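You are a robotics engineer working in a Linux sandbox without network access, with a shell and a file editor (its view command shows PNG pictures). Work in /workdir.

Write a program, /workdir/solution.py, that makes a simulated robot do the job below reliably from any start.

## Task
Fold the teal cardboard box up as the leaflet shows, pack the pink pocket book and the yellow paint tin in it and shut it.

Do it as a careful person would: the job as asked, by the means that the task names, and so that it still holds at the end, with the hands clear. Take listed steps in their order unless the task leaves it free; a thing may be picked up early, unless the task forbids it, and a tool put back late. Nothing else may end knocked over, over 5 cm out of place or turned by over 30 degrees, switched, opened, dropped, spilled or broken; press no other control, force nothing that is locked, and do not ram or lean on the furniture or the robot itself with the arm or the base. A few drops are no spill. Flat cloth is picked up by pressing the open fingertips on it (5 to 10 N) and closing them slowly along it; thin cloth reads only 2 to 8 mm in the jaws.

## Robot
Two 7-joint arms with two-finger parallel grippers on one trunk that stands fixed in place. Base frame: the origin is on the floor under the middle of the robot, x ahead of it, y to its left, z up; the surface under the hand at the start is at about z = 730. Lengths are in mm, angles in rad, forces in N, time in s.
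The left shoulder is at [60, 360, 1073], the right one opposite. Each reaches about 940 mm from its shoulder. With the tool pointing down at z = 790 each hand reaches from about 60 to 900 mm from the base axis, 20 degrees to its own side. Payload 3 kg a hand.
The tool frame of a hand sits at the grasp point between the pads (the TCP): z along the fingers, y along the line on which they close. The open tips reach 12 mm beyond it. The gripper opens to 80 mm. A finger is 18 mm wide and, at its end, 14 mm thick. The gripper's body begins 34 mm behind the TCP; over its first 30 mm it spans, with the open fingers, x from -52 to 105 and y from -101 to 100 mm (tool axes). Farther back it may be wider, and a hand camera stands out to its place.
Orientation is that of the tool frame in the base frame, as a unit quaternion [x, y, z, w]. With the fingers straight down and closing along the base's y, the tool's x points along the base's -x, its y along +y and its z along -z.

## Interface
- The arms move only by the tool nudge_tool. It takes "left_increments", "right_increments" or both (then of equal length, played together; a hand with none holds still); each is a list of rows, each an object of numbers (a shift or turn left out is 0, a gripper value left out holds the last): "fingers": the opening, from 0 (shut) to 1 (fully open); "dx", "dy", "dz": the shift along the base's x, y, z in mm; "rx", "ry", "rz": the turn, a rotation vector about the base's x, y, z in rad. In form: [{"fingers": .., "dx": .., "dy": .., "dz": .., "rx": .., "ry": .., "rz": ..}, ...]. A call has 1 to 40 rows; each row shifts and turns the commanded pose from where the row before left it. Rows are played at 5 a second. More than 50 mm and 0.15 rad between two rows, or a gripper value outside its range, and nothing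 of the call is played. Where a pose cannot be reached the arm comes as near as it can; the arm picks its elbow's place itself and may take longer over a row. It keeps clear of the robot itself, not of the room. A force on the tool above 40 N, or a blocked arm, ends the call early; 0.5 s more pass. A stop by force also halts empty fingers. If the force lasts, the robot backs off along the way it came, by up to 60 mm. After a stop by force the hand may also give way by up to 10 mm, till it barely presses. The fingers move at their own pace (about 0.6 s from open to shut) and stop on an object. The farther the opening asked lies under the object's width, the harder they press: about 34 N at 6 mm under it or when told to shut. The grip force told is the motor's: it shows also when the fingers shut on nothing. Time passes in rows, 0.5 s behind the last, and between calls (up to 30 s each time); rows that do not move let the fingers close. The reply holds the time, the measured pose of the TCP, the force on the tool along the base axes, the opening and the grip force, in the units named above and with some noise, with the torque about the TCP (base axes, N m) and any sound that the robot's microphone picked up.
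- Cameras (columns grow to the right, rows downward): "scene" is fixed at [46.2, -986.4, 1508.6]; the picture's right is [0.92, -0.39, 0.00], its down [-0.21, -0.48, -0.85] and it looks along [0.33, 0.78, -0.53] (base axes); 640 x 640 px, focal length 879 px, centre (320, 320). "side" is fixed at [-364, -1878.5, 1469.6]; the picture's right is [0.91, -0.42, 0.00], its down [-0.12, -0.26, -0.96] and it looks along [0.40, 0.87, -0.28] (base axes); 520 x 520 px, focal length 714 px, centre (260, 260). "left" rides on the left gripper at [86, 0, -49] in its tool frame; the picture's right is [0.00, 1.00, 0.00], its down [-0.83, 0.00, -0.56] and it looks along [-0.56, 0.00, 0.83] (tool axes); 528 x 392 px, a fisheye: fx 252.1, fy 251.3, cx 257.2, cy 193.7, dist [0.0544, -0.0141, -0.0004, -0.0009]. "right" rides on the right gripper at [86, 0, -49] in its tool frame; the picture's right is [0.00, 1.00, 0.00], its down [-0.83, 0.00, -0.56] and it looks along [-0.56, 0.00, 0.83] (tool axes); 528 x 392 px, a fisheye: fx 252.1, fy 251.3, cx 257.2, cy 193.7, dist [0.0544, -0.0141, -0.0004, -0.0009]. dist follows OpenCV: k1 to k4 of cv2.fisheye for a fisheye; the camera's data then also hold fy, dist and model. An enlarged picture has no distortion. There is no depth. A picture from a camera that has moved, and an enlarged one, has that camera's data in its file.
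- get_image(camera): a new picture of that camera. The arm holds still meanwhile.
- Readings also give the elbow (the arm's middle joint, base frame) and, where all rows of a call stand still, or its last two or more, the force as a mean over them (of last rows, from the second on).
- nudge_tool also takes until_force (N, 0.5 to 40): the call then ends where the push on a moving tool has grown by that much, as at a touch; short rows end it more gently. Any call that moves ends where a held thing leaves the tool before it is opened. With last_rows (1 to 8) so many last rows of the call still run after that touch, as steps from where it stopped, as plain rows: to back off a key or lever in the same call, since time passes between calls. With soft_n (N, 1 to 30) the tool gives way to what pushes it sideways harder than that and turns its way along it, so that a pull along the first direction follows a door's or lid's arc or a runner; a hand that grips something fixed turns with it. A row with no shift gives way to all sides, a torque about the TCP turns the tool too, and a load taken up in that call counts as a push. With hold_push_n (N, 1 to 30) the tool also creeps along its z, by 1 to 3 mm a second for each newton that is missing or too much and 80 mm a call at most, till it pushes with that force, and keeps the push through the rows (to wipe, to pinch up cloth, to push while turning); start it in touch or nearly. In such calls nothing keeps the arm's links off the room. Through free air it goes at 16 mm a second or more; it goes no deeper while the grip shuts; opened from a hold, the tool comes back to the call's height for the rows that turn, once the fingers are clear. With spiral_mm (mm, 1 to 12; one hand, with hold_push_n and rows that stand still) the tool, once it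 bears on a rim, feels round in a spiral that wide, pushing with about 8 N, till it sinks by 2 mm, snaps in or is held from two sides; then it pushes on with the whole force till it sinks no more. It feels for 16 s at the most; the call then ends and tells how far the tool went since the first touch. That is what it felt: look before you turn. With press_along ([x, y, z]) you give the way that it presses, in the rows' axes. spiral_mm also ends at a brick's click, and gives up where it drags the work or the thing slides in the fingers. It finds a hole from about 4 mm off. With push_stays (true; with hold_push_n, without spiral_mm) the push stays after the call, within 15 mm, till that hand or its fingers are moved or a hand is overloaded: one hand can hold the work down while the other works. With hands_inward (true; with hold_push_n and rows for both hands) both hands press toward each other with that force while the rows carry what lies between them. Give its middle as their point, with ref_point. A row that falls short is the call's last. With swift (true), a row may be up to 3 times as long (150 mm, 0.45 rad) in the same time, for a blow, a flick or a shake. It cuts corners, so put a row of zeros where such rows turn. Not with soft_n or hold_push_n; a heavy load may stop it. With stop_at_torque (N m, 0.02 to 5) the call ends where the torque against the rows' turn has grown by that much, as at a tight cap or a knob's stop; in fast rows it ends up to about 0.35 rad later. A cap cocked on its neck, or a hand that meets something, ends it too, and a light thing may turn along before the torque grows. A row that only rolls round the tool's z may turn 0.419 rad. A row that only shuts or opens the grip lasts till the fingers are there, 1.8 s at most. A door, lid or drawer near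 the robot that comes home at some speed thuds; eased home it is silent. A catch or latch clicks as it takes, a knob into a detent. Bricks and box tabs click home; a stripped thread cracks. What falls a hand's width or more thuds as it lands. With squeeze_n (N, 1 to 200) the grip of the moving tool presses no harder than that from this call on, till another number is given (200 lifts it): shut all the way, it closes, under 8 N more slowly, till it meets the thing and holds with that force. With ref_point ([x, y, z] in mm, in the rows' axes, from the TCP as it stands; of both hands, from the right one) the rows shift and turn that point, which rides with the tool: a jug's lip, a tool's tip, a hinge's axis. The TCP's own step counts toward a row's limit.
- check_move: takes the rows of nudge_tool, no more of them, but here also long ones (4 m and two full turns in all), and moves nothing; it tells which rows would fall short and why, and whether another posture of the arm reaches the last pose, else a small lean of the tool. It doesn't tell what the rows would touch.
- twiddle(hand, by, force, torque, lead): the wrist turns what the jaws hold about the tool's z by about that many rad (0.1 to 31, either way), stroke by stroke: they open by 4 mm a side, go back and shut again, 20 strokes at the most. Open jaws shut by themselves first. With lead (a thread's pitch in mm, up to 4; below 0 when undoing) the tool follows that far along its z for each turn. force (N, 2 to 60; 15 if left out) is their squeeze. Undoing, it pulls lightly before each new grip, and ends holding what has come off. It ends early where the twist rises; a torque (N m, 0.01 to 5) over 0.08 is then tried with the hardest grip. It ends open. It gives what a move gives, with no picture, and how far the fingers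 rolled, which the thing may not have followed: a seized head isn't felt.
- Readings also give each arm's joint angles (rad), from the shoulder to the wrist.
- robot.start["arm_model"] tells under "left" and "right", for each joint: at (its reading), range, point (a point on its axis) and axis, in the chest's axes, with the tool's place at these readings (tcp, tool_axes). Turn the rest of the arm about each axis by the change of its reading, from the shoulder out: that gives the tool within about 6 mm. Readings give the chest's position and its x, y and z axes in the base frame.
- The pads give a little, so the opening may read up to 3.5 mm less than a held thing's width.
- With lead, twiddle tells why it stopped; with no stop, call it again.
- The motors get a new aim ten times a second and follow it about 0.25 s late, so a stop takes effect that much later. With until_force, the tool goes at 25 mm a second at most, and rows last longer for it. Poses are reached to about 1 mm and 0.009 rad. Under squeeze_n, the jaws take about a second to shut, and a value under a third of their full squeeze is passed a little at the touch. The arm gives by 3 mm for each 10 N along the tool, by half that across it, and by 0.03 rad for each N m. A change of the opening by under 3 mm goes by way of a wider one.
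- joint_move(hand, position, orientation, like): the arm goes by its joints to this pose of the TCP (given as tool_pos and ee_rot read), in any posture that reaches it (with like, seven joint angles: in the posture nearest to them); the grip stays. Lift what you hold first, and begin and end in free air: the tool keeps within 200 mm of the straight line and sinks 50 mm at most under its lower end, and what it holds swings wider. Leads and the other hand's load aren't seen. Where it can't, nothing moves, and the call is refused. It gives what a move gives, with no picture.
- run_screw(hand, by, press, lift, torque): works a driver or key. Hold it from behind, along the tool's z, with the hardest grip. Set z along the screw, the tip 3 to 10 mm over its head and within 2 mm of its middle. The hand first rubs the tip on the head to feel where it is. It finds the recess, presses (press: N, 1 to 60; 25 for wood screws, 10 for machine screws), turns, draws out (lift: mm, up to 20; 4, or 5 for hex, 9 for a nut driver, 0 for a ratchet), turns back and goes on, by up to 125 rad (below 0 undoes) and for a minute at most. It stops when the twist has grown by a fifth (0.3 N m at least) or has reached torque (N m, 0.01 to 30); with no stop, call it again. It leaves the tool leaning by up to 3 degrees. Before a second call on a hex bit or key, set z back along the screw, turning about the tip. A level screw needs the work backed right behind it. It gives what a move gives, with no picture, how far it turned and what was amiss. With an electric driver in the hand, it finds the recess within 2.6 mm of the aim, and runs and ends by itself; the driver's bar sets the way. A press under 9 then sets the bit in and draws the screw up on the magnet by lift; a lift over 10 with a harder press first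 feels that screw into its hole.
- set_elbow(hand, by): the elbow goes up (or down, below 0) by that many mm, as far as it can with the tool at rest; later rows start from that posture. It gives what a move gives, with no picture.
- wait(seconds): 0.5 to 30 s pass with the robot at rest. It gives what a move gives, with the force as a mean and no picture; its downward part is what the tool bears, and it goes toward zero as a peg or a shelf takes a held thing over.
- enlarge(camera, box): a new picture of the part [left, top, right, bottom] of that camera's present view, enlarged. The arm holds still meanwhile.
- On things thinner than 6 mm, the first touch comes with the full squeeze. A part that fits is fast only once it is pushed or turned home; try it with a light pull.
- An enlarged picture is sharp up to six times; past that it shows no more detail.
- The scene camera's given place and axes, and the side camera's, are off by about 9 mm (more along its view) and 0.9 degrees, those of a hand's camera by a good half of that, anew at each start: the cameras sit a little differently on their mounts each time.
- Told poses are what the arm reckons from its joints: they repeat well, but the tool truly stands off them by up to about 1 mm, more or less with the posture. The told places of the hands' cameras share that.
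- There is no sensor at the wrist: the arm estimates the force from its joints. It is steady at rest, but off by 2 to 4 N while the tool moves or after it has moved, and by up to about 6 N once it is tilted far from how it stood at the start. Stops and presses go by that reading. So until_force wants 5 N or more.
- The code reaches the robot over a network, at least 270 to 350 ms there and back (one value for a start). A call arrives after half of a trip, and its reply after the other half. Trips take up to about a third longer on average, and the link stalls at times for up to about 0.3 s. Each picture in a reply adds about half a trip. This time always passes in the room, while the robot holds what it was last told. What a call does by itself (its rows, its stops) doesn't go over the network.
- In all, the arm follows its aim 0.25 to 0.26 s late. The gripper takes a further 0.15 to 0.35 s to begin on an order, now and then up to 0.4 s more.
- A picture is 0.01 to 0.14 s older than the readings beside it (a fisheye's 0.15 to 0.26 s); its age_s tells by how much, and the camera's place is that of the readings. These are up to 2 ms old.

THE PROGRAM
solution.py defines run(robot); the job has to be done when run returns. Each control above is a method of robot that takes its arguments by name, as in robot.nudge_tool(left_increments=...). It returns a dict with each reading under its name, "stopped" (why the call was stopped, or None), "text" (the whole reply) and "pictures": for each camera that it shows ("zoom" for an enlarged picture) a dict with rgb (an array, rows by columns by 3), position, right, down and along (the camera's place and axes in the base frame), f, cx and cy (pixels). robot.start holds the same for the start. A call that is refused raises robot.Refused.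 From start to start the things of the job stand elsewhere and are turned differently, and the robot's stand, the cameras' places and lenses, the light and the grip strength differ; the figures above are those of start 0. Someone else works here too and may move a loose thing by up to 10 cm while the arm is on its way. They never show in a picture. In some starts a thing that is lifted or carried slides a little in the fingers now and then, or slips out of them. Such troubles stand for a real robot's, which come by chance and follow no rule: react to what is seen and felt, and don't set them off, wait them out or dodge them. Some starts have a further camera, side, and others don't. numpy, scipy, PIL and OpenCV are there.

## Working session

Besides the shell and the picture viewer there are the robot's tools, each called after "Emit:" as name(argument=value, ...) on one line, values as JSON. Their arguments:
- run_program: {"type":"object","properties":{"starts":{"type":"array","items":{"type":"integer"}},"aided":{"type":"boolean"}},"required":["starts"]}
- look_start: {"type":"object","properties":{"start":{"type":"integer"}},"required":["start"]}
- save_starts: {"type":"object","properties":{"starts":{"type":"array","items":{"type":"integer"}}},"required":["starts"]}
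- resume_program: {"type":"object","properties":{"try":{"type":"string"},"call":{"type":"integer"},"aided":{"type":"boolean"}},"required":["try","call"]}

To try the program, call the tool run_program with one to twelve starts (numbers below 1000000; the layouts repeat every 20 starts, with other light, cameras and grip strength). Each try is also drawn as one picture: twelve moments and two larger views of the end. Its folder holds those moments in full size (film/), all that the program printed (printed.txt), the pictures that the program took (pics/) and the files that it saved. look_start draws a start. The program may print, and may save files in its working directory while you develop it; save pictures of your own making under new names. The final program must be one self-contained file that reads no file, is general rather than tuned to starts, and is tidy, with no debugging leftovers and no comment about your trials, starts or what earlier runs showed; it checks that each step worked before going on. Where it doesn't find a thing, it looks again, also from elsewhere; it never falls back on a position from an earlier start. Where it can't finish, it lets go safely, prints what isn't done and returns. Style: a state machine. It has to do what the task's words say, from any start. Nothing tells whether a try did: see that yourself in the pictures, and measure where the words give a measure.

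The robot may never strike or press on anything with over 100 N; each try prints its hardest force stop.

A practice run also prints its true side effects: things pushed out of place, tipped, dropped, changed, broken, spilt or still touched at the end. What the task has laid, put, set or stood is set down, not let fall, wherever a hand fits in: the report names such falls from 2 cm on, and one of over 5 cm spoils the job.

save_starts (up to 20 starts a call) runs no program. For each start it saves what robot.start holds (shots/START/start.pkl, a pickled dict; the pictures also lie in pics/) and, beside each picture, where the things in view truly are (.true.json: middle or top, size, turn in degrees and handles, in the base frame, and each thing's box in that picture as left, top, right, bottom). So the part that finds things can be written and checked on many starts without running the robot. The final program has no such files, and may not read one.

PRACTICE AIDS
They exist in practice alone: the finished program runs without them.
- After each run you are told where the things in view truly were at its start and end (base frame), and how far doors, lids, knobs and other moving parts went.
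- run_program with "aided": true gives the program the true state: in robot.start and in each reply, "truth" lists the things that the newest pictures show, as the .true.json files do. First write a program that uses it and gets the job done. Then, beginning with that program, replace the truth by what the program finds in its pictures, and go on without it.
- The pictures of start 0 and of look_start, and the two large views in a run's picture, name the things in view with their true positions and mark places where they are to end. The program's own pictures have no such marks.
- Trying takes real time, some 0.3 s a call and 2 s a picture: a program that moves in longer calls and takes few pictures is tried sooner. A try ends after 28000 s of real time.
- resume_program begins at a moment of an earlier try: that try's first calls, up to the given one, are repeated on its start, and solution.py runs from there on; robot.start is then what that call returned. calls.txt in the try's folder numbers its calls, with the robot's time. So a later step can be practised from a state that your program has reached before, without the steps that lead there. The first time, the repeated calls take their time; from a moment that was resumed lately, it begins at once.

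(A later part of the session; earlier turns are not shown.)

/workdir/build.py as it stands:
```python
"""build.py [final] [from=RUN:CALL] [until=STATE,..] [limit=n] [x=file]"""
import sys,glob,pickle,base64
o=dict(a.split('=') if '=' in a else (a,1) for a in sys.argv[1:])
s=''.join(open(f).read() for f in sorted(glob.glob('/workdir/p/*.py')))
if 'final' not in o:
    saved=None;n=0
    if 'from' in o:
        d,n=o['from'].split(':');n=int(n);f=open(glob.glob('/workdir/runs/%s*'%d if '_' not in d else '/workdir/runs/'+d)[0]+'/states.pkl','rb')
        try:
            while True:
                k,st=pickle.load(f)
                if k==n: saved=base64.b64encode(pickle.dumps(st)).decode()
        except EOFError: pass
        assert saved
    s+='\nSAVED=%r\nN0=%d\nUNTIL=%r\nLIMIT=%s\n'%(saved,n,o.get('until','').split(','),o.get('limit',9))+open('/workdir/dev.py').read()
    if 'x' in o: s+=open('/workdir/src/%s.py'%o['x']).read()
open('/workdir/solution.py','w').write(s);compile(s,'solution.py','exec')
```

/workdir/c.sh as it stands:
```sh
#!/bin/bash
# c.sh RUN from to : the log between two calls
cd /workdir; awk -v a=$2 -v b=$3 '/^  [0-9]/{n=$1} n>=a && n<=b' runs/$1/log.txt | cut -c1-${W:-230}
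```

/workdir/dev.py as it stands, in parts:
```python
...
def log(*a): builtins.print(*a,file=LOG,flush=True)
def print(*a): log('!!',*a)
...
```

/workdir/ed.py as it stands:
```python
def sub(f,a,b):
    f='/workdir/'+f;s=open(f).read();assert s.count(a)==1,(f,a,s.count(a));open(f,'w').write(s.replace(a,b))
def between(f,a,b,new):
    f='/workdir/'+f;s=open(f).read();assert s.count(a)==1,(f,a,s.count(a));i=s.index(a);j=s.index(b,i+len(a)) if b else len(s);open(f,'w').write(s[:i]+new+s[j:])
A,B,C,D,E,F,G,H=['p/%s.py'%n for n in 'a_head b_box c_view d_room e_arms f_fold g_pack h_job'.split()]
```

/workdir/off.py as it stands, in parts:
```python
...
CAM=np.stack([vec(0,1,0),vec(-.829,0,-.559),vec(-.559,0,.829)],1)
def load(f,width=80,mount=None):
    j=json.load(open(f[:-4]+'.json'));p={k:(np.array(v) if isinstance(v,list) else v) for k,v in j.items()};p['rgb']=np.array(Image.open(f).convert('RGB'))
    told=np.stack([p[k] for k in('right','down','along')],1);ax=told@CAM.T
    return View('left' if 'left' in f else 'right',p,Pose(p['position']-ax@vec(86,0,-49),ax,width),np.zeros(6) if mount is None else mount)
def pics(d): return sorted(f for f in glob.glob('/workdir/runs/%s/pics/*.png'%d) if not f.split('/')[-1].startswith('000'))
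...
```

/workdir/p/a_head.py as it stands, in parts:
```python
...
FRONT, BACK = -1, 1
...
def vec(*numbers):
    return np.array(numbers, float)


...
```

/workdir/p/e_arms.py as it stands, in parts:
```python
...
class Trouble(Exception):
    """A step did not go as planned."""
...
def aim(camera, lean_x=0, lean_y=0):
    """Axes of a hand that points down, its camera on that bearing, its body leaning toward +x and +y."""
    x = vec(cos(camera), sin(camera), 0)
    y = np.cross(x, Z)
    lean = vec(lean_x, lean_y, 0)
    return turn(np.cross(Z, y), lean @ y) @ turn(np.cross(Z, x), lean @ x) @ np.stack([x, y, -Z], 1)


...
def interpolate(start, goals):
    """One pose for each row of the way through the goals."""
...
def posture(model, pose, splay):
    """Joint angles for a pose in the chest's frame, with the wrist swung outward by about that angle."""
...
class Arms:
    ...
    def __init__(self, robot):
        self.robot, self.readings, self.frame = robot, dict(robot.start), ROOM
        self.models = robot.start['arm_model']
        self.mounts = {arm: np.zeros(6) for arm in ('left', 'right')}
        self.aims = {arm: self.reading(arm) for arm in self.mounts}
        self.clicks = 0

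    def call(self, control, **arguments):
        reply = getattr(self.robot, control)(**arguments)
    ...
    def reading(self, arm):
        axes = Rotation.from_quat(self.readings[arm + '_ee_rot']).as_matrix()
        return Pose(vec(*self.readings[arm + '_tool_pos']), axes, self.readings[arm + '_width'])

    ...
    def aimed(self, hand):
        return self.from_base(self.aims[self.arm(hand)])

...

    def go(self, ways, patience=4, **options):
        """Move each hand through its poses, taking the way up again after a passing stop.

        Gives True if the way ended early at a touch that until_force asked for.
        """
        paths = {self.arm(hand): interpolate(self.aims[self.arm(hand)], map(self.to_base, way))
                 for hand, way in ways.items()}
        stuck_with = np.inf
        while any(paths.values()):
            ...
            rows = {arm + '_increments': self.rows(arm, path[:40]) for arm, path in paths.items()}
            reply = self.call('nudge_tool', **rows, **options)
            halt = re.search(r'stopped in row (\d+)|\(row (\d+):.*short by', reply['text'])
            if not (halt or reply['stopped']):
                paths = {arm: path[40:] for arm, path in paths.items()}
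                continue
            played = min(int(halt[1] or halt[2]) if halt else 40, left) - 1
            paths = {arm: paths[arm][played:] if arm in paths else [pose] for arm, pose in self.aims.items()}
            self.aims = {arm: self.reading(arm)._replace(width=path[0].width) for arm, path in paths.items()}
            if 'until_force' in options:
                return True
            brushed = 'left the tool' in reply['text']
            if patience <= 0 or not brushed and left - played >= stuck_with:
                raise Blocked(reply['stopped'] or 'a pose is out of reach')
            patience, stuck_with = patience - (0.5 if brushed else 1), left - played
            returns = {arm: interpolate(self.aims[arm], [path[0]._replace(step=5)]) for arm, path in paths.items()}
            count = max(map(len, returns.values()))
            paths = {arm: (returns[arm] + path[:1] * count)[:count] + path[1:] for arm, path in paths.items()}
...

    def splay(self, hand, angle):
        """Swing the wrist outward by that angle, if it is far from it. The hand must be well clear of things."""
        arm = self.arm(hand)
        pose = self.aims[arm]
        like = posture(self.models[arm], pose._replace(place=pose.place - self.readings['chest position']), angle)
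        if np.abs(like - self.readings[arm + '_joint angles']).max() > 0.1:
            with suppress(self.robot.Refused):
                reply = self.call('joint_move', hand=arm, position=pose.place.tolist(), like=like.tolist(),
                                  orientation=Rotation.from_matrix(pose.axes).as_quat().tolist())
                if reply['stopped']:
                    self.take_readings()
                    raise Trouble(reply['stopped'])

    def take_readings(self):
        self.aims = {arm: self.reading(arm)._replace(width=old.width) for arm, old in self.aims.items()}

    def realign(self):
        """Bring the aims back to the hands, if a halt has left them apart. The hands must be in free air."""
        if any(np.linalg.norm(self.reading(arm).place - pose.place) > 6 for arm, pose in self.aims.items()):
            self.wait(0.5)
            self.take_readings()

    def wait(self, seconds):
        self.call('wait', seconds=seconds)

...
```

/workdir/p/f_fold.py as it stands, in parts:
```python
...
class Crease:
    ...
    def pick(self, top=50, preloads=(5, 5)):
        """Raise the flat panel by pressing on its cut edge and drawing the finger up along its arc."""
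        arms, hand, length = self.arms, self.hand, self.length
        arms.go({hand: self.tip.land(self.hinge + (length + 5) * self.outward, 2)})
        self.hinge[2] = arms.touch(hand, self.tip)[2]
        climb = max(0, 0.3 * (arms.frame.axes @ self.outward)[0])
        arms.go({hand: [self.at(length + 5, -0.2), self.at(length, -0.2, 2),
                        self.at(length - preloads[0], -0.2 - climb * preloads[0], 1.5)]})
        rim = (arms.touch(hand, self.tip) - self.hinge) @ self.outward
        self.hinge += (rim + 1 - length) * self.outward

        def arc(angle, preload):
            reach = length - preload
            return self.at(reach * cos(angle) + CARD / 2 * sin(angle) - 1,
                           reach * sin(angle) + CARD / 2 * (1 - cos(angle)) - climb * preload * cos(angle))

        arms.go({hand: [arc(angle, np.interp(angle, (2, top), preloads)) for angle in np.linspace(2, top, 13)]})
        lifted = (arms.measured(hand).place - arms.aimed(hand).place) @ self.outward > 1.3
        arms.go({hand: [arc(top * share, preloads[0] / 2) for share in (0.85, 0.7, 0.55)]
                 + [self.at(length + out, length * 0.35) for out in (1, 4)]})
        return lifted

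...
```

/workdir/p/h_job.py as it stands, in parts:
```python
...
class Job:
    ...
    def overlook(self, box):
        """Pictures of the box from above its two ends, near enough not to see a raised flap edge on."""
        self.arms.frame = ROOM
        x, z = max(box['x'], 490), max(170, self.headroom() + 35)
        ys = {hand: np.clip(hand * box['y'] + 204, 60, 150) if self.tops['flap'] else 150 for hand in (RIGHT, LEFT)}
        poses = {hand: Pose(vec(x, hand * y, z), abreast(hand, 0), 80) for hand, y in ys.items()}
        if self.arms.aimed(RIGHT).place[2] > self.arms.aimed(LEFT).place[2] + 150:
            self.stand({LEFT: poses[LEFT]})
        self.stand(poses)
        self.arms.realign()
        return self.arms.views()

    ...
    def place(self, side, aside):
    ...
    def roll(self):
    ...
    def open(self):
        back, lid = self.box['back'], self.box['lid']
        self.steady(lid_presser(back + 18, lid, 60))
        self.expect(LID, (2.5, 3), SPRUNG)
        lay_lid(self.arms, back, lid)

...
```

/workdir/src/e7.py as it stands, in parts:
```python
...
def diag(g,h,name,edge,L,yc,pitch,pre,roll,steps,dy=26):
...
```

Emit:
resume_program(try="106_start4013", call=176, aided=true)

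```text
start 4013: the program ran to its end; ended at 481 s after 34 calls; force stops 0; side effects: bx lid is still touched; picture: runs/109_start4013/film.png
truly, at the start (base frame, mm): teal cardboard box middle [618.0, -23.0, 731.0], turned 44.0 degrees; pink pocket book middle [724.0, 362.0, 740.0], turned -19.0 degrees; teal cardboard box inside top [617.0, -22.0, 733.0], turned 44.0 degrees; yellow paint tin middle [605.0, 468.0, 739.0], turned 167.0 degrees; teal cardboard box front wall middle [688.0, -95.0, 731.0], turned to -0.0 degrees (shut 90.0, open 0.0); teal cardboard box wall top middle [707.0, -114.0, 731.0], turned to -0.0 degrees (shut 90.0, open 0.0); teal cardboard box left front ear middle [614.0, -170.0, 731.0], turned to -0.0 degrees (shut 90.0, open 0.0); teal cardboard box inner wall middle [726.0, -134.0, 731.0], turned to -0.0 degrees (shut 90.0, open 0.0); teal cardboard box left side middle [542.0, -97.0, 731.0], turned to 0.0 degrees (shut 90.0, open 0.0); brown sample album middle [829.0, -412.0, 1096.0], turned -90.0 degrees; teal cardboard box right front ear middle [765.0, -22.0, 731.0], turned to -0.0 degrees (shut 90.0, open 0.0); teal cardboard box lid flap middle [417.0, 182.0, 731.0], turned to 0.0 degrees (shut 90.0, open 0.0); teal cardboard box right side middle [693.0, 51.0, 731.0], turned to -0.0 degrees (shut 90.0, open 0.0); teal cardboard box back wall middle [547.0, 49.0, 731.0], turned to -0.0 degrees (shut 90.0, open 0.0); teal cardboard box left back ear middle [472.0, -25.0, 731.0], turned to 0.0 degrees (shut 90.0, open 0.0); black sample album middle [827.0, -453.0, 1083.0], turned -90.0 degrees
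truly, at the end (base frame, mm): teal cardboard box middle [574.0, -143.0, 732.0], turned -1.0 degrees; pink pocket book middle [724.0, 362.0, 740.0], turned -19.0 degrees; teal cardboard box inside top [574.0, -141.0, 733.0], turned -1.0 degrees; yellow paint tin middle [605.0, 468.0, 739.0], turned 167.0 degrees; teal cardboard box back wall middle [575.0, -42.0, 731.0], turned to -0.1 degrees (shut 90.0, open 0.0); teal cardboard box lid flap middle [577.0, 143.0, 739.0], turned to 23.5 degrees (shut 90.0, open 0.0); teal cardboard box lid middle [576.0, 54.0, 731.0], turned to 0.2 degrees (shut 90.0, open 0.0); teal cardboard box left back ear middle [520.0, -66.0, 756.0], turned to 84.1 degrees (shut 90.0, open 0.0); teal cardboard box right back ear middle [630.0, -68.0, 756.0], turned to 85.0 degrees (shut 90.0, open 0.0); teal cardboard box left lid wing middle [480.0, 58.0, 732.0], turned to 0.4 degrees (shut 90.0, open 0.0); teal cardboard box right lid wing middle [671.0, 56.0, 732.0], turned to 0.4 degrees (shut 90.0, open 0.0); teal cardboard box left side middle [492.0, -142.0, 756.0], turned to 89.0 degrees (shut 90.0, open 0.0); teal cardboard box right side middle [656.0, -143.0, 756.0], turned to 89.0 degrees (shut 90.0, open 0.0); teal cardboard box wall top middle [573.0, -216.0, 780.0], turned to 85.5 degrees (shut 90.0, open 0.0); teal cardboard box front wall middle [573.0, -219.0, 756.0], turned to 89.4 degrees (shut 90.0, open 0.0); box leaflet middle [950.0, 7.0, 863.0], turned -73.0 degrees
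truly, parts that move: teal cardboard box front wall turns from 90 (shut) to 0 (open) degrees: -0 at the start, -0 to 89.4 on the way, 89.4 at the end; teal cardboard box wall top turns from 90 (shut) to 0 (open) degrees: -0 at the start, -0 to 85.5 on the way, 85.5 at the end; teal cardboard box left front ear turns from 90 (shut) to 0 (open) degrees: -0 at the start, -0 to 89.6 on the way, 89.6 at the end; teal cardboard box inner wall turns from 90 (shut) to 0 (open) degrees: -0 at the start, -0 to 93.6 on the way, 93.6 at the end; teal cardboard box left side turns from 90 (shut) to 0 (open) degrees: 0 at the start, 0 to 89 on the way, 89 at the end; teal cardboard box right front ear turns from 90 (shut) to 0 (open) degrees: -0 at the start, -0 to 89.6 on the way, 89.6 at the end; teal cardboard box lid flap turns from 90 (shut) to 0 (open) degrees: 0 at the start, 0 to 51.5 on the way, 23.5 at the end; teal cardboard box right side turns from 90 (shut) to 0 (open) degrees: -0 at the start, -0 to 89 on the way, 89 at the end
```

```bash
cd /workdir && grep -E 'PRELOAD|b\[2[0-9] 3|slid' runs/109_start4013/log.txt | sed -E 's/f\[.*w40//' | cut -c1-120; cat src/buckle.py
```

```text
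PRELOAD 2.5
  3  b[23 329 77] e[-0. 0.7 1.1] F[1 -1 0] w6 |
  7  b[23 329 14] e[0.2 0.9 1.4] F[2 -2 1] w6 |
  8  b[23 323 14] e[-0.3 2.3 1. ] F[0 3 0] w6 |
  9  b[23 309 44] e[-0.5 0.9 1.2] F[1 -1 -1] w6 |
  10  b[23 329 28] e[-0.1 1.4 0.7] F[1 0 -1] w6 |
the finger slid off its edge
PRELOAD 3
  15  b[23 329 77] e[0.4 0.6 0.7] F[1 -1 -1] w6 |
  19  b[23 329 14] e[0.1 1.2 1.6] F[1 1 0] w6 |
  20  b[23 323 14] e[0.2 2.7 0.6] F[2 2 -1] w6 |
  21  b[23 309 44] e[-0.1 1.2 1.1] F[1 0 0] w6 | fl=13
  22  b[23 329 29] e[-0.2 0.8 1. ] F[2 -1 0] w6 |
the finger slid off its edge
PRELOAD 3.5
  27  b[22 328 76] e[-1. 0.2 0.3] F[1 -1 -1] w6 |
  31  b[22 329 14] e[-0.9 0.6 1.6] F[0 0 1] w6 |
  32  b[22 322 14] e[-0.5 2.1 0.6] F[2 2 0] w5 |
  33  b[22 308 41] e[-0.6 1.3 -0.8] F[1 2 -2] w5 | li=1.8 fl=52
  34  b[22 328 28] e[-0.7 1.1 0.7] F[1 -1 -1] w6 | li=0.2 fl=24

def raise_back(arms, flap):
    reach = np.hypot(191 + 40 * cos(flap), 40 * sin(flap))
    arms.go({BACK: [rim_finger(0, 238, height=10), rim_finger(0, 238, 3), rim_finger(3, reach + 1, 3)]
             + [rim_finger(angle, reach - np.interp(angle, (3, 6, 30, 90, 123), (0, 8, 4, -2, 6)))
                for angle in [*range(4, 10), *range(10, 125, 3)]]})
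    arms.wait(2)
    arms.go({BACK: [rim_finger(angle, reach + 2) for angle in range(118, 37, -4)]
             + [rim_finger(38, 255), rim_finger(38, 255, height=65)]})
```

```bash
cd /workdir && cat > /tmp/t6.py <<'E'
import sys;sys.path.insert(0,'/workdir')
from off import *
for d in ['109_start4013','107_start4013']+[d.split('/')[-1] for r in('099','100','106') for d in sorted(glob.glob('runs/%s_*'%r))]:
    o=[]
    for f in pics(d):
        j=json.load(open(f[:-4]+'.json'));told=np.stack([j[k] for k in('right','down','along')],1);ax=told@CAM.T;p=np.array(j['position'])-ax@vec(86,0,-49)
        for m in(1,-1):
            want=np.diag([1,m,1])@aim(180,6,-4)*(1,m,1)
            if ('left' in f)==(m==1) and np.abs(ax-want).max()<.04 and abs(p[2]-806)<6: o.append(round(p[2]-806,1))
    print(d[:3],d[9:],*o,end=' | ')
E
python3 /tmp/t6.py
```

```text
109 4013 1.1 1.4 1.0 | 107 4013 0.5 | 099 3000 -0.1 0.8 | 099 3001 0.4 1.2 | 099 3004 1.4 1.2 | 099 3005 0.6 1.3 | 099 3011 0.6 0.7 | 099 3012 0.7 0.8 | 099 3014 0.3 1.0 | 099 3017 2.6 0.5 | 099 3018 0.7 0.8 | 099 3019 0.6 1.0 | 100 3002 0.3 0.3 | 100 3003 -0.1 0.4 | 100 3006 0.7 0.9 | 100 3007 1.1 0.8 | 100 3008 0.6 0.8 | 100 3009 0.3 0.3 | 100 3010 0.7 0.8 | 100 3013 2.5 2.0 1.8 0.8 | 100 3015 -0.0 0.0 | 100 3016 0.8 1.1 | 106 4000 0.3 0.8 | 106 4001 1.0 1.0 | 106 4003 0.2 -0.1 | 106 4006 1.3 1.1 | 106 4008 0.7 1.2 | 106 4009 0.4 0.0 | 106 4011 0.9 0.9 | 106 4013 2.8 2.1 1.9 2.2 2.0 | 106 4015 0.5 0.2 | 106 4018 0.7 0.5 | 
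```

```bash
cd /workdir && python3 - <<'E'
from ed import *
between(E,"    def take_readings(self):","    def wait(self","")
sub(H,"        self.arms.realign()\n","")
between(E,"    def splay(self, hand, angle):","    def wait(self",'''    def splay(self, hand, angle):
        """Swing the wrist outward by that angle, and set the hand exactly on its aim. It must be clear of things."""
        arm = self.arm(hand)
        pose = self.aims[arm]
        like = posture(self.models[arm], pose._replace(place=pose.place - self.readings['chest position']), angle)
        if arm in self.adrift or np.abs(like - self.readings[arm + '_joint angles']).max() > 0.1:
            with suppress(self.robot.Refused):
                reply = self.call('joint_move', hand=arm, position=pose.place.tolist(), like=like.tolist(),
                                  orientation=Rotation.from_matrix(pose.axes).as_quat().tolist())
                if reply['stopped']:
                    self.note_halt({arm: pose.width for arm, pose in self.aims.items()})
                    raise Trouble(reply['stopped'])
                self.adrift.discard(arm)

''')
sub(E,"""            self.aims = {arm: self.reading(arm)._replace(width=path[0].width) for arm, path in paths.items()}
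""","""            self.note_halt({arm: path[0].width for arm, path in paths.items()})
""")
sub(E,"""    def go(self, ways, patience""","""    def note_halt(self, widths):
        self.aims = {arm: self.reading(arm)._replace(width=width) for arm, width in widths.items()}
        self.adrift = set(widths)

    def go(self, ways, patience""")
sub(E,"""        self.clicks = 0

    def call""","""        self.adrift = set()         # arms whose aims are only roughly known, having been read off after a halt
        self.clicks = 0

    def call""")
E
sed -n '100,172p' p/f_fold.py; ./c.sh 107_start4013 143 152 | cut -c1-170
```

```text
def fold_ear(arms, side, end, top):
    def sweep(first, last, count):
        return [ear_finger(side, end, angle) for angle in np.linspace(first, last, count)]

    arms.go({end: [ear_finger(side, end, -15, 30, 8, 12)] + sweep(-10, 90, 9) + sweep(100, top, 7)
             + sweep(top, top, 14) + sweep(top - 15, 70, 6) + [ear_finger(side, end, 70, 62)]})


def pad(y, z, width, roll=0, lean=-6, step=FAST):
    """The hand astride the front wall, placed by the pad of the finger that ends up inside the box."""
    return Tip(aim(180, lean, roll), width).flank(Y, 0).at((LIFTS['front'].hinge[0], y, z), step)


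def inner_wall(curl, reach):
    """The y and z of a point on the front wall's inner part, when the wall stands and is curled by that angle."""
    parts = (6.7, curl / 2), (reach, curl), (CARD / 2, curl - 90)
    return vec(-WALL_Y, WALL_TOP - CARD / 2) + sum(length * vec(sin(angle), cos(angle)) for length, angle in parts)


def curl_front(arms, crease, start):
    """Stand the front wall up, and lead its inner part over the ears."""
    def rising(angle, preload, step=FAST):
        reach = crease.length - preload
        y = crease.hinge[1] - reach * cos(angle) - CARD / 2 * sin(angle)
        return pad(y - 14, max(3, reach * sin(angle) - 11), 52, step=step)

    start = np.clip(start - 4, 10, 60)
    arms.go({FRONT: [rising(start, -10)] * 4 + [rising(start, 0, 4)]
             + [rising(angle, np.interp(angle, (10, 60), (1, 4))) for angle in np.arange(start + 4, 91, 5)]})
    arms.go({FRONT: [pad(*(inner_wall(curl, 40) - (14, 0)), 52) for curl in range(20, 91, 10)]
             + [pad(*inner_wall(curl, 34), width, step=4)
                for curl, width in ((105, 54), (120, 48), (135, 38), (150, 28))]})


def recurl_front(arms, wall, start):
    """Stand up a front wall that is curled already with the outer finger, and lead it on with the inner one."""
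    def astride(y, z, width, roll, step=FAST):
        return pad(y + width * cos(roll), z + width * sin(roll), width, -roll, step=step)

    def curling(curl, gap=0):
        y, z = inner_wall(curl, 34) + (0, gap)
        span = vec(y + 78.5, max(0, z - 40))
        return -78.5, min(z, 40), np.linalg.norm(span), np.degrees(np.arctan2(span[1], span[0]))

    def rising(angle, height=0, step=4):
        return astride(-78.5 - 48 * cos(angle), 48 * sin(angle) - 8 + height, 80, curling(start, 5)[3], step)

    arms.go({FRONT: [rising(wall - 12, 50, FAST), rising(wall - 12, 0, 12)]
             + [rising(angle) for angle in np.linspace(wall - 6, 90, 8)]})
    y, z, width, roll = curling(start, 5)
    arms.go({FRONT: [astride(y, z, between, roll) for between in [*np.linspace(76, width, 10), width, width]]})
    arms.go({FRONT: [astride(*curling(curl), 2) for curl in np.linspace(start + 10, 150, 3)]})


def pinch_front(arms):
    """Close the front wall's two parts on the ears, and push them down till the tabs click."""
    arms.go({FRONT: [pad(-51, min(16, arms.aimed(FRONT).place[2] - TIP), 33, 4, 0, 3), pad(-52, 7, 33, 8, 0, 3)]})
    for width, roll, height in (25, 7.5, 8), (19, 5, 11), (13, 2, 14):
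        arms.go({FRONT: [pad(-78 + width - 18 * sin(roll), height, width, roll, 0, 2)] * 2})
    for _ in range(3):
        arms.go({FRONT: [pad(-73.2, 16, 0, 0, 0, 3)] * 4})
        closed = arms.measured(FRONT).width < 20
        for height, roll in (8, 4), (6, 7), (4, 9):
            if closed and not arms.clicks and arms.force(FRONT)[2] < 24:
                arms.go({FRONT: [pad(-73.2 - 9 * sin(roll), height, 0, roll, 0, 1)] * 3})
        if arms.clicks or not closed:
            break
        arms.go({FRONT: [arms.shifted(FRONT, 3 * Z, 2, 14)] * 3 + [pad(-66.2, 16, 14, 0, 0, 3)]})
    arms.go({FRONT: [arms.shifted(FRONT, lift * Z, 2, arms.measured(FRONT).width + wider)
                     for lift, wider in ((3, 6), (3, 6), (4, 16), (6, 30), (8, 50), (10, 50))]})
    arms.go({FRONT: arms.rise(FRONT, 80) + [pad(-130, 125, 60, 20, 0)]})
    if not closed:
        raise Trouble('its inner part has caught')
  143 f[-36 -201 51] e[-0.7 0.4 0.5] F[1 0 0] w6 b[7 76 15] e[3.3 0.5 10.8] F[0 4 20] w80 | fr=7 to=4 in=-0
  144 f[-36 -123 102] e[-0.9 -0.4 0.4] F[-2 0 0] w52 b[7 76 15] e[3.3 0.4 10.8] F[0 3 20] w80 | fr=77 to=17 in=8 eNf=88
  145 f[-35 -62 44] e[0.1 3.9 9. ] F[0 1 -3] w30 | y=-46 fr=91 to=98 in=34 sN=91 eNf=93 sF=91 eFf=93 z=1 ## stopped in row 19 (left hand): the force on the tool passed it
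  146 f[-34 -64 40] e[0.5 1.8 4.1] F[0 -1 0] w29 b[7 75 15] e[3.2 -0.2 11. ] F[1 0 1] w80 | in=42 eNf=92 eFf=92 z=0 ## stopped in row 3 (right hand): the held thing left 
  147 f[-35 -65 37] e[0.4 1.2 1.1] F[3 2 3] w28 b[7 75 15] e[3.5 -0.2 10.7] F[-1 4 22] w80 | in=46 eNf=90 eFf=91
  148 b[124 106 74] e[0.2 0.6 -0.4] F[0 -1 0] w80 | y=-48 ya=4
  149 f[-41 -67 21] e[0.5 -0.7 -0.1] F[-2 1 3] w33 | x=576 y=-52 in=55
  150 f[-41 -67 22] e[1.1 -0.6 -0.2] F[1 0 1] w28 | y=-49 to=94 in=65 eNf=90 eFf=90
  151 f[-42 -69 23] e[0.4 -0.1 -0.8] F[0 1 0] w21 | fr=89 to=82 in=84 sN=89 sF=89 z=1
  152 f[-42 -73 26] e[0.3 -0.8 -0.9] F[0 1 0] w14 | to=71 in=103 ba=1.0 ti=1 z=2
```

```bash
cd /workdir && python3 - <<'E'
from ed import *
sub(F,"(length + 5) * self.outward, 2)})","(length + 5) * self.outward, 2.5)})")
E
cat > src/curl.py <<'E'
def experiment(job):
    arms=job.arms;go=arms.go;arms.adrift=set()
    def fine(ways,*a,**k):
        if len(ways.get(FRONT,[]))==12 and BACK not in ways:
            path=interpolate(arms.aimed(FRONT),ways[FRONT])
            for i in range(0,len(path),2):
                go({FRONT:path[i:i+2]});log('     tq',vec(*arms.readings['left_torque']),vec(*arms.readings['right_torque']))
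            raise Halt
        return go(ways,*a,**k)
    arms.go=fine;job.roll()
E
python3 build.py from=107_start4013:134 x=curl
```

```text
(no output)
```

Emit:
resume_program(try="107_start4013", call=134, aided=true)

```text
start 4013: the program ran to its end; ended at 309 s after 0 calls; force stops 0; side effects: none; picture: runs/110_start4013/film.png
truly, at the start (base frame, mm): teal cardboard box middle [618.0, -23.0, 731.0], turned 44.0 degrees; pink pocket book middle [724.0, 362.0, 740.0], turned -19.0 degrees; teal cardboard box inside top [617.0, -22.0, 733.0], turned 44.0 degrees; yellow paint tin middle [605.0, 468.0, 739.0], turned 167.0 degrees; teal cardboard box front wall middle [688.0, -95.0, 731.0], turned to -0.0 degrees (shut 90.0, open 0.0); teal cardboard box wall top middle [707.0, -114.0, 731.0], turned to -0.0 degrees (shut 90.0, open 0.0); teal cardboard box left front ear middle [614.0, -170.0, 731.0], turned to -0.0 degrees (shut 90.0, open 0.0); teal cardboard box inner wall middle [726.0, -134.0, 731.0], turned to -0.0 degrees (shut 90.0, open 0.0); teal cardboard box left side middle [542.0, -97.0, 731.0], turned to 0.0 degrees (shut 90.0, open 0.0); brown sample album middle [829.0, -412.0, 1096.0], turned -90.0 degrees; teal cardboard box right front ear middle [765.0, -22.0, 731.0], turned to -0.0 degrees (shut 90.0, open 0.0); teal cardboard box lid flap middle [417.0, 182.0, 731.0], turned to 0.0 degrees (shut 90.0, open 0.0); teal cardboard box right side middle [693.0, 51.0, 731.0], turned to -0.0 degrees (shut 90.0, open 0.0); teal cardboard box back wall middle [547.0, 49.0, 731.0], turned to -0.0 degrees (shut 90.0, open 0.0); teal cardboard box left back ear middle [472.0, -25.0, 731.0], turned to 0.0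 degrees (shut 90.0, open 0.0); black sample album middle [827.0, -453.0, 1083.0], turned -90.0 degrees
truly, at the end (base frame, mm): teal cardboard box middle [580.0, -48.0, 732.0], turned 3.0 degrees; pink pocket book middle [724.0, 362.0, 740.0], turned -19.0 degrees; teal cardboard box inside top [580.0, -47.0, 733.0], turned 3.0 degrees; yellow paint tin middle [605.0, 468.0, 739.0], turned 167.0 degrees; teal cardboard box left front ear middle [529.0, -126.0, 758.0], turned to 86.0 degrees (shut 90.0, open 0.0); teal cardboard box right front ear middle [638.0, -120.0, 758.0], turned to 86.8 degrees (shut 90.0, open 0.0); teal cardboard box front wall middle [585.0, -149.0, 732.0], turned to 0.1 degrees (shut 90.0, open 0.0); teal cardboard box lid middle [569.0, 148.0, 731.0], turned to 0.0 degrees (shut 90.0, open 0.0); teal cardboard box wall top middle [587.0, -176.0, 732.0], turned to 0.3 degrees (shut 90.0, open 0.0); teal cardboard box inner wall middle [588.0, -203.0, 732.0], turned to -0.0 degrees (shut 90.0, open 0.0); teal cardboard box right lid wing middle [664.0, 156.0, 732.0], turned to 0.2 degrees (shut 90.0, open 0.0); teal cardboard box lid flap middle [564.0, 239.0, 732.0], turned to 0.1 degrees (shut 90.0, open 0.0); teal cardboard box left side middle [496.0, -53.0, 756.0], turned to 85.3 degrees (shut 90.0, open 0.0); teal cardboard box right back ear middle [632.0, 30.0, 758.0], turned to 85.0 degrees (shut 90.0, open 0.0); teal cardboard box back wall middle [574.0, 52.0, 732.0], turned to -0.0 degrees (shut 90.0, open 0.0); teal cardboard box right side middle [663.0, -44.0, 756.0], turned to 85.4 degrees (shut 90.0, open 0.0)
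truly, parts that move: teal cardboard box front wall turns from 90 (shut) to 0 (open) degrees: -0 at the start, -0 to 0.1 on the way, 0.1 at the end; teal cardboard box wall top turns from 90 (shut) to 0 (open) degrees: -0 at the start, -0 to 0.3 on the way, 0.3 at the end; teal cardboard box left front ear turns from 90 (shut) to 0 (open) degrees: -0 at the start, -13.7 to 86 on the way, 86 at the end; teal cardboard box inner wall turns from 90 (shut) to 0 (open) degrees: -0 at the start, -0 to -0 on the way, -0 at the end; teal cardboard box left side turns from 90 (shut) to 0 (open) degrees: 0 at the start, 0 to 142.8 on the way, 85.3 at the end; teal cardboard box right front ear turns from 90 (shut) to 0 (open) degrees: -0 at the start, -14 to 87 on the way, 86.8 at the end; teal cardboard box lid flap turns from 90 (shut) to 0 (open) degrees: 0 at the start, 0 to 0.1 on the way, 0.1 at the end; teal cardboard box right side turns from 90 (shut) to 0 (open) degrees: -0 at the start, -0 to 142.9 on the way, 85.4 at the end
```

```bash
cd /workdir && tail -4 runs/110_start4013/log.txt; sed -i "s/arms.go=fine;job.roll()/arms.go=fine;Job.roll(job)/" src/curl.py && python3 build.py from=107_start4013:134 x=curl
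```

```text
    pickle.dump((spy.n,plain((Step(state,a),{k:v for k,v in vars(job).items() if k!='arms' and not callable(v)},A))),STATES);STATES.flush()
    ~~~~~~~~~~~^^^^^^^^^^^^^^^^^^^^^^^^^^^^^^^^^^^^^^^^^^^^^^^^^^^^^^^^^^^^^^^^^^^^^^^^^^^^^^^^^^^^^^^^^^^^^^^^^^^^^^^^^^^^^
AttributeError: Can't get local object 'experiment.<locals>.fine'
```

Emit:
resume_program(try="107_start4013", call=134, aided=true)

```text
start 4013: the program ran to its end; ended at 349 s after 20 calls; force stops 0; side effects: bx is still touched; bx front is still touched; bx inner is still touched; bx back is still touched; bx lid is still touched; picture: runs/111_start4013/film.png
truly, at the start (base frame, mm): teal cardboard box middle [618.0, -23.0, 731.0], turned 44.0 degrees; pink pocket book middle [724.0, 362.0, 740.0], turned -19.0 degrees; teal cardboard box inside top [617.0, -22.0, 733.0], turned 44.0 degrees; yellow paint tin middle [605.0, 468.0, 739.0], turned 167.0 degrees; teal cardboard box front wall middle [688.0, -95.0, 731.0], turned to -0.0 degrees (shut 90.0, open 0.0); teal cardboard box wall top middle [707.0, -114.0, 731.0], turned to -0.0 degrees (shut 90.0, open 0.0); teal cardboard box left front ear middle [614.0, -170.0, 731.0], turned to -0.0 degrees (shut 90.0, open 0.0); teal cardboard box inner wall middle [726.0, -134.0, 731.0], turned to -0.0 degrees (shut 90.0, open 0.0); teal cardboard box left side middle [542.0, -97.0, 731.0], turned to 0.0 degrees (shut 90.0, open 0.0); brown sample album middle [829.0, -412.0, 1096.0], turned -90.0 degrees; teal cardboard box right front ear middle [765.0, -22.0, 731.0], turned to -0.0 degrees (shut 90.0, open 0.0); teal cardboard box lid flap middle [417.0, 182.0, 731.0], turned to 0.0 degrees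 (shut 90.0, open 0.0); teal cardboard box right side middle [693.0, 51.0, 731.0], turned to -0.0 degrees (shut 90.0, open 0.0); teal cardboard box back wall middle [547.0, 49.0, 731.0], turned to -0.0 degrees (shut 90.0, open 0.0); teal cardboard box left back ear middle [472.0, -25.0, 731.0], turned to 0.0 degrees (shut 90.0, open 0.0); black sample album middle [827.0, -453.0, 1083.0], turned -90.0 degrees
truly, at the end (base frame, mm): teal cardboard box middle [580.0, -48.0, 731.0], turned 3.0 degrees; pink pocket book middle [724.0, 362.0, 740.0], turned -19.0 degrees; teal cardboard box inside top [580.0, -47.0, 733.0], turned 3.0 degrees; yellow paint tin middle [605.0, 468.0, 739.0], turned 167.0 degrees; teal cardboard box left front ear middle [532.0, -124.0, 755.0], turned to 90.0 degrees (shut 90.0, open 0.0); teal cardboard box back wall middle [574.0, 52.0, 731.0], turned to 0.0 degrees (shut 90.0, open 0.0); teal cardboard box inner wall middle [583.0, -102.0, 760.0], turned to 40.3 degrees (shut 90.0, open 0.0); teal cardboard box wall top middle [584.0, -121.0, 779.0], turned to 98.3 degrees (shut 90.0, open 0.0); teal cardboard box front wall middle [584.0, -125.0, 756.0], turned to 90.5 degrees (shut 90.0, open 0.0); teal cardboard box right back ear middle [630.0, 30.0, 755.0], turned to 85.0 degrees (shut 90.0, open 0.0); teal cardboard box left back ear middle [521.0, 24.0, 755.0], turned to 84.8 degrees (shut 90.0, open 0.0); teal cardboard box left side middle [499.0, -53.0, 756.0], turned to 90.2 degrees (shut 90.0, open 0.0); teal cardboard box right front ear middle [636.0, -119.0, 755.0], turned to 90.0 degrees (shut 90.0, open 0.0); teal cardboard box right side middle [661.0, -44.0, 756.0], turned to 90.2 degrees (shut 90.0, open 0.0);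 teal cardboard box lid middle [569.0, 148.0, 731.0], turned to 0.0 degrees (shut 90.0, open 0.0); teal cardboard box right lid wing middle [664.0, 156.0, 732.0], turned to 0.2 degrees (shut 90.0, open 0.0)
truly, parts that move: teal cardboard box front wall turns from 90 (shut) to 0 (open) degrees: -0 at the start, -0 to 90.8 on the way, 90.5 at the end; teal cardboard box wall top turns from 90 (shut) to 0 (open) degrees: -0 at the start, -0 to 98.3 on the way, 98.3 at the end; teal cardboard box left front ear turns from 90 (shut) to 0 (open) degrees: -0 at the start, -0 to 98 on the way, 90 at the end; teal cardboard box inner wall turns from 90 (shut) to 0 (open) degrees: -0 at the start, -0 to 40.3 on the way, 40.3 at the end; teal cardboard box left side turns from 90 (shut) to 0 (open) degrees: 0 at the start, 0 to 90.2 on the way, 90.2 at the end; teal cardboard box right front ear turns from 90 (shut) to 0 (open) degrees: -0 at the start, -0 to 98 on the way, 90 at the end; teal cardboard box lid flap turns from 90 (shut) to 0 (open) degrees: 0 at the start, 0 to 0.1 on the way, 0.1 at the end; teal cardboard box right side turns from 90 (shut) to 0 (open) degrees: -0 at the start, -0 to 90.2 on the way, 90.2 at the end
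```

```bash
cd /workdir && tail -21 runs/111_start4013/log.txt | cut -c1-150
```

```text
  145 f[-36 -97 104] e[-0.7 -0.3 0.1] F[-1 -1 -1] w52 b[7 76 15] e[3.5 0.4 10.8] F[0 4 19] w80 | fr=91 to=19 in=10 eNf=91 eFf=91
     tq [ 0.2 -0.1 -0. ] [-0.4 -0.1  0. ]
  146 f[-35 -85 96] e[-0.4 -0.7 0.7] F[0 -2 1] w52 b[7 76 15] e[3.5 0.4 10.8] F[-1 4 20] w80 | to=34 in=13 eNf=94 eFf=94
     tq [ 0.2 -0.2 -0. ] [-0.4 -0.2  0.2]
  147 f[-36 -76 84] e[-0.5 -0.1 1.1] F[-2 -1 2] w52 b[7 76 15] e[3.5 0.4 10.8] F[-1 4 19] w80 | to=52
     tq [ 0.2 -0.1 -0. ] [-0.3 -0.1  0.1]
  148 f[-35 -73 72] e[-0.1 -1.1 3.3] F[-5 -4 5] w51 b[7 76 15] e[3.5 0.4 10.8] F[0 4 19] w80 | fr=89 to=69 eNf=95
     tq [ 0.2 -0.1 -0. ] [-0.1 -0.2  0.3]
  149 f[-35 -68 64] e[-0.1 -0.1 2. ] F[-3 -2 4] w54 b[7 76 15] e[3.5 0.4 10.8] F[0 5 19] w80 | fr=91 to=76 in=15 sN=87 eNf=98 sF=87 eFf=98
     tq [ 0.1 -0.1  0. ] [-0.1 -0.1  0.1]
  150 f[-35 -63 58] e[0.2 1.9 2.2] F[2 0 2] w48 b[7 76 15] e[3.5 0.4 10.8] F[0 4 19] w80 | to=86 sN=89 eNf=96 sF=89 eFf=96
     tq [ 0.2 -0.1  0. ] [-0.1  0.   0.1]
  151 f[-35 -64 52] e[0. 0.9 2.2] F[0 -1 3] w48 b[7 76 15] e[3.5 0.4 10.8] F[0 4 20] w80 | to=93 eNf=94 eFf=94
     tq [ 0.2 -0.   0. ] [ 0.1 -0.   0.3]
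  152 f[-34 -63 48] e[0.6 1.3 3.2] F[-1 -1 4] w38 b[7 76 15] e[3.5 0.4 10.8] F[1 4 19] w80 | fr=88 to=98 in=23 sN=90 eNf=90 sF=90 eFf=90
     tq [ 0.2 -0.  -0. ] [0.1 0.  0.2]
  153 f[-34 -65 43] e[0.7 0.7 3.9] F[0 0 6] w29 b[7 76 15] e[3.5 0.3 10.8] F[1 3 19] w80 | fr=90 in=35
     tq [ 0.3  0.  -0. ] [-0.4  0.   0. ]
  154 f[-34 -65 40] e[0.7 1.1 4.2] F[0 1 6] w29 b[7 76 15] e[3.5 0.3 10.8] F[1 4 19] w80 | in=40
     tq [ 0.3  0.  -0. ] [-0.4 -0.2  0. ]
halted
```

```bash
cd /workdir && python3 build.py final && awk 'length>120' solution.py | wc -l; cp solution.py bak/solution112.py && cp -r p bak/p112 && md5sum solution.py
```

```text
0
b7078e5b09560f1990b3fb8f13fdfb56  solution.py
```

Emit:
run_program(starts=[5018,5013,5001,5002,5004,5005,5007,5010,5012,5014])

```text
start 5018: the program ran to its end; ended at 945 s after 385 calls; force stops 1, the hardest at 40 N; side effects: none; picture: runs/112_start5018/film.png
truly, at the start (base frame, mm): teal cardboard box middle [411.0, -1.0, 731.0], turned 20.0 degrees; pink pocket book middle [339.0, 469.0, 740.0], turned -156.0 degrees; teal cardboard box inside top [410.0, 0.0, 733.0], turned 20.0 degrees; yellow paint tin middle [547.0, 434.0, 739.0], turned 108.0 degrees; box leaflet middle [712.0, 35.0, 863.0], turned -82.0 degrees; teal cardboard box right front ear middle [545.0, -63.0, 731.0], turned to -0.0 degrees (shut 90.0, open 0.0); teal cardboard box right side middle [511.0, 34.0, 731.0], turned to -0.0 degrees (shut 90.0, open 0.0); teal cardboard box right back ear middle [477.0, 128.0, 731.0], turned to 0.0 degrees (shut 90.0, open 0.0); teal cardboard box front wall middle [445.0, -96.0, 731.0], turned to -0.0 degrees (shut 90.0, open 0.0); teal cardboard box lid flap middle [315.0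, 269.0, 731.0], turned to 0.0 degrees (shut 90.0, open 0.0); teal cardboard box wall top middle [454.0, -122.0, 731.0], turned to -0.0 degrees (shut 90.0, open 0.0); teal cardboard box inner wall middle [463.0, -148.0, 731.0], turned to 0.0 degrees (shut 90.0, open 0.0); teal cardboard box right lid wing middle [434.0, 218.0, 731.0], turned to 0.0 degrees (shut 90.0, open 0.0); teal cardboard box back wall middle [377.0, 94.0, 731.0], turned to -0.0 degrees (shut 90.0, open 0.0); teal cardboard box lid middle [345.0, 184.0, 731.0], turned to 0.0 degrees (shut 90.0, open 0.0); brown sample album middle [629.0, -412.0, 1096.0], turned -90.0 degrees
truly, at the end (base frame, mm): teal cardboard box middle [372.0, -54.0, 731.0], turned 0.0 degrees; pink pocket book middle [371.0, -83.0, 743.0], turned 180.0 degrees; teal cardboard box inside top [372.0, -52.0, 733.0], turned 0.0 degrees; yellow paint tin middle [375.0, -7.0, 742.0], turned 179.0 degrees; teal cardboard box right front ear middle [424.0, -128.0, 756.0], turned to 89.6 degrees (shut 90.0, open 0.0); teal cardboard box wall top middle [371.0, -127.0, 780.0], turned to 86.2 degrees (shut 90.0, open 0.0); teal cardboard box right lid wing middle [448.0, -50.0, 760.0], turned to 93.4 degrees (shut 90.0, open 0.0); teal cardboard box right side middle [454.0, -54.0, 756.0], turned to 89.5 degrees (shut 90.0, open 0.0); teal cardboard box front wall middle [371.0, -131.0, 756.0], turned to 89.4 degrees (shut 90.0, open 0.0); teal cardboard box inner wall middle [371.0, -123.0, 756.0], turned to 92.9 degrees (shut 90.0, open 0.0); teal cardboard box lid flap middle [371.0, -119.0, 757.0], turned to 85.9 degrees (shut 90.0, open 0.0); teal cardboard box lid middle [372.0, -47.0, 778.0], turned to 93.8 degrees (shut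 90.0, open 0.0); teal cardboard box right back ear middle [427.0, 19.0, 756.0], turned to 89.4 degrees (shut 90.0, open 0.0); teal cardboard box back wall middle [372.0, 24.0, 756.0], turned to 87.5 degrees (shut 90.0, open 0.0); teal cardboard box left front ear middle [319.0, -127.0, 756.0], turned to 89.6 degrees (shut 90.0, open 0.0); box leaflet middle [712.0, 35.0, 863.0], turned -82.0 degrees
truly, parts that move: teal cardboard box right front ear turns from 90 (shut) to 0 (open) degrees: -0 at the start, -18 to 90.3 on the way, 89.6 at the end; teal cardboard box right side turns from 90 (shut) to 0 (open) degrees: -0 at the start, -0 to 144.3 on the way, 89.5 at the end; teal cardboard box right back ear turns from 90 (shut) to 0 (open) degrees: 0 at the start, -18.3 to 90.1 on the way, 89.4 at the end; teal cardboard box front wall turns from 90 (shut) to 0 (open) degrees: -0 at the start, -0 to 90.5 on the way, 89.4 at the end; teal cardboard box lid flap turns from 90 (shut) to 0 (open) degrees: 0 at the start, 0 to 132.4 on the way, 85.9 at the end; teal cardboard box wall top turns from 90 (shut) to 0 (open) degrees: -0 at the start, -0 to 97.8 on the way, 86.2 at the end; teal cardboard box inner wall turns from 90 (shut) to 0 (open) degrees: 0 at the start, -1.5 to 115.6 on the way, 92.9 at the end; teal cardboard box right lid wing turns from 90 (shut) to 0 (open) degrees: 0 at the start, 0 to 158.5 on the way, 93.4 at the end
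Could not fold the front wall over the ears: its inner part has caught. Looking again.
The box is folded, packed and shut.

start 5013: the program ran to its end; ended at 985 s after 389 calls; force stops 1, the hardest at 40 N; side effects: none; picture: runs/112_start5013/film.png
truly, at the start (base frame, mm): teal cardboard box middle [618.0, -23.0, 731.0], turned 44.0 degrees; pink pocket book middle [724.0, 362.0, 740.0], turned -19.0 degrees; teal cardboard box inside top [617.0, -22.0, 733.0], turned 44.0 degrees; yellow paint tin middle [605.0, 468.0, 739.0], turned 167.0 degrees; teal cardboard box lid flap middle [417.0, 182.0, 731.0], turned to 0.0 degrees (shut 90.0, open 0.0); teal cardboard box left side middle [542.0, -97.0, 731.0], turned to 0.0 degrees (shut 90.0, open 0.0); teal cardboard box right lid wing middle [546.0, 186.0, 731.0], turned to 0.0 degrees (shut 90.0, open 0.0); teal cardboard box left front ear middle [614.0, -170.0, 731.0], turned to -0.0 degrees (shut 90.0, open 0.0); teal cardboard box left back ear middle [472.0, -25.0, 731.0], turned to 0.0 degrees (shut 90.0, open 0.0); teal cardboard box front wall middle [688.0, -95.0, 731.0], turned to -0.0 degrees (shut 90.0, open 0.0); teal cardboard box wall top middle [707.0, -114.0, 731.0], turned to -0.0 degrees (shut 90.0, open 0.0); teal cardboard box lid middle [480.0, 118.0, 731.0], turned to -0.0 degrees (shut 90.0, open 0.0); teal cardboard box inner wall middle [726.0, -134.0, 731.0], turned to -0.0 degrees (shut 90.0, open 0.0); teal cardboard box back wall middle [547.0, 49.0, 731.0], turned to -0.0 degrees (shut 90.0, open 0.0); teal cardboard box right side middle [693.0, 51.0, 731.0], turned to -0.0 degrees (shut 90.0, open 0.0); brown sample album middle [829.0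, -412.0, 1096.0], turned -90.0 degrees
truly, at the end (base frame, mm): teal cardboard box middle [582.0, -59.0, 731.0], turned -1.0 degrees; pink pocket book middle [587.0, -87.0, 743.0], turned 0.0 degrees; teal cardboard box inside top [582.0, -57.0, 733.0], turned -1.0 degrees; yellow paint tin middle [585.0, -14.0, 742.0], turned 179.0 degrees; teal cardboard box wall top middle [582.0, -132.0, 780.0], turned to 85.2 degrees (shut 90.0, open 0.0); teal cardboard box inner wall middle [582.0, -128.0, 756.0], turned to 93.9 degrees (shut 90.0, open 0.0); teal cardboard box front wall middle [582.0, -135.0, 756.0], turned to 89.4 degrees (shut 90.0, open 0.0); teal cardboard box lid flap middle [582.0, -124.0, 756.0], turned to 85.8 degrees (shut 90.0, open 0.0); teal cardboard box lid middle [582.0, -52.0, 778.0], turned to 94.0 degrees (shut 90.0, open 0.0); teal cardboard box right front ear middle [634.0, -133.0, 756.0], turned to 89.6 degrees (shut 90.0, open 0.0); teal cardboard box left front ear middle [529.0, -132.0, 756.0], turned to 89.6 degrees (shut 90.0, open 0.0); teal cardboard box right lid wing middle [658.0, -55.0, 759.0], turned to 93.2 degrees (shut 90.0, open 0.0); teal cardboard box left lid wing middle [506.0, -53.0, 759.0], turned to 92.1 degrees (shut 90.0, open 0.0); teal cardboard box right side middle [664.0, -59.0, 756.0], turned to 89.5 degrees (shut 90.0, open 0.0); teal cardboard box left side middle [501.0, -58.0, 756.0], turned to 89.5 degrees (shut 90.0, open 0.0); teal cardboard box back wall middle [583.0, 19.0, 756.0], turned to 87.5 degrees (shut 90.0, open 0.0)
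truly, parts that move: teal cardboard box lid flap turns from 90 (shut) to 0 (open) degrees: 0 at the start, 0 to 132 on the way, 85.8 at the end; teal cardboard box left side turns from 90 (shut) to 0 (open) degrees: 0 at the start, 0 to 142.8 on the way, 89.5 at the end; teal cardboard box right lid wing turns from 90 (shut) to 0 (open) degrees: 0 at the start, 0 to 157.9 on the way, 93.2 at the end; teal cardboard box left front ear turns from 90 (shut) to 0 (open) degrees: -0 at the start, -13.7 to 92.1 on the way, 89.6 at the end; teal cardboard box left back ear turns from 90 (shut) to 0 (open) degrees: 0 at the start, -14 to 90.4 on the way, 89.4 at the end; teal cardboard box front wall turns from 90 (shut) to 0 (open) degrees: -0 at the start, -0 to 90.5 on the way, 89.4 at the end; teal cardboard box wall top turns from 90 (shut) to 0 (open) degrees: -0 at the start, -0 to 98.3 on the way, 85.2 at the end; teal cardboard box lid turns from 90 (shut) to 0 (open) degrees: -0 at the start, -0.1 to 94 on the way, 94 at the end
Could not carry the paint tin: it slipped out of the fingers. Looking again.
The box is folded, packed and shut.

start 5001: the program ran to its end; ended at 929 s after 371 calls; force stops 0; side effects: none; picture: runs/112_start5001/film.png
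truly, at the start (base frame, mm): teal cardboard box middle [443.0, -55.0, 731.0], turned 10.0 degrees; pink pocket book middle [558.0, 314.0, 740.0], turned -97.0 degrees; teal cardboard box inside top [443.0, -53.0, 733.0], turned 10.0 degrees; yellow paint tin middle [429.0, 437.0, 739.0], turned -118.0 degrees; teal cardboard box lid flap middle [393.0, 228.0, 731.0], turned to 0.0 degrees (shut 90.0, open 0.0); teal cardboard box right side middle [547.0, -36.0, 731.0], turned to -0.0 degrees (shut 90.0, open 0.0); teal cardboard box back wall middle [425.0, 45.0, 731.0], turned to -0.0 degrees (shut 90.0, open 0.0); teal cardboard box front wall middle [461.0, -154.0, 731.0], turned to -0.0 degrees (shut 90.0, open 0.0); teal cardboard box right back ear middle [529.0, 63.0, 731.0], turned to 0.0 degrees (shut 90.0, open 0.0); teal cardboard box right front ear middle [565.0, -137.0, 731.0], turned to -0.0 degrees (shut 90.0, open 0.0); teal cardboard box wall top middle [466.0, -181.0, 731.0], turned to -0.0 degrees (shut 90.0, open 0.0); teal cardboard box lid middle [409.0, 139.0, 731.0], turned to 0.0 degrees (shut 90.0, open 0.0); teal cardboard box right lid wing middle [502.0, 158.0, 731.0], turned to 0.0 degrees (shut 90.0, open 0.0); teal cardboard box left side middle [339.0, -73.0, 731.0], turned to -0.0 degrees (shut 90.0, open 0.0); teal cardboard box inner wall middle [470.0, -207.0, 731.0], turned to 0.0 degrees (shut 90.0, open 0.0); teal cardboard box left back ear middle [322.0, 26.0, 731.0], turned to 0.0 degrees (shut 90.0, open 0.0)
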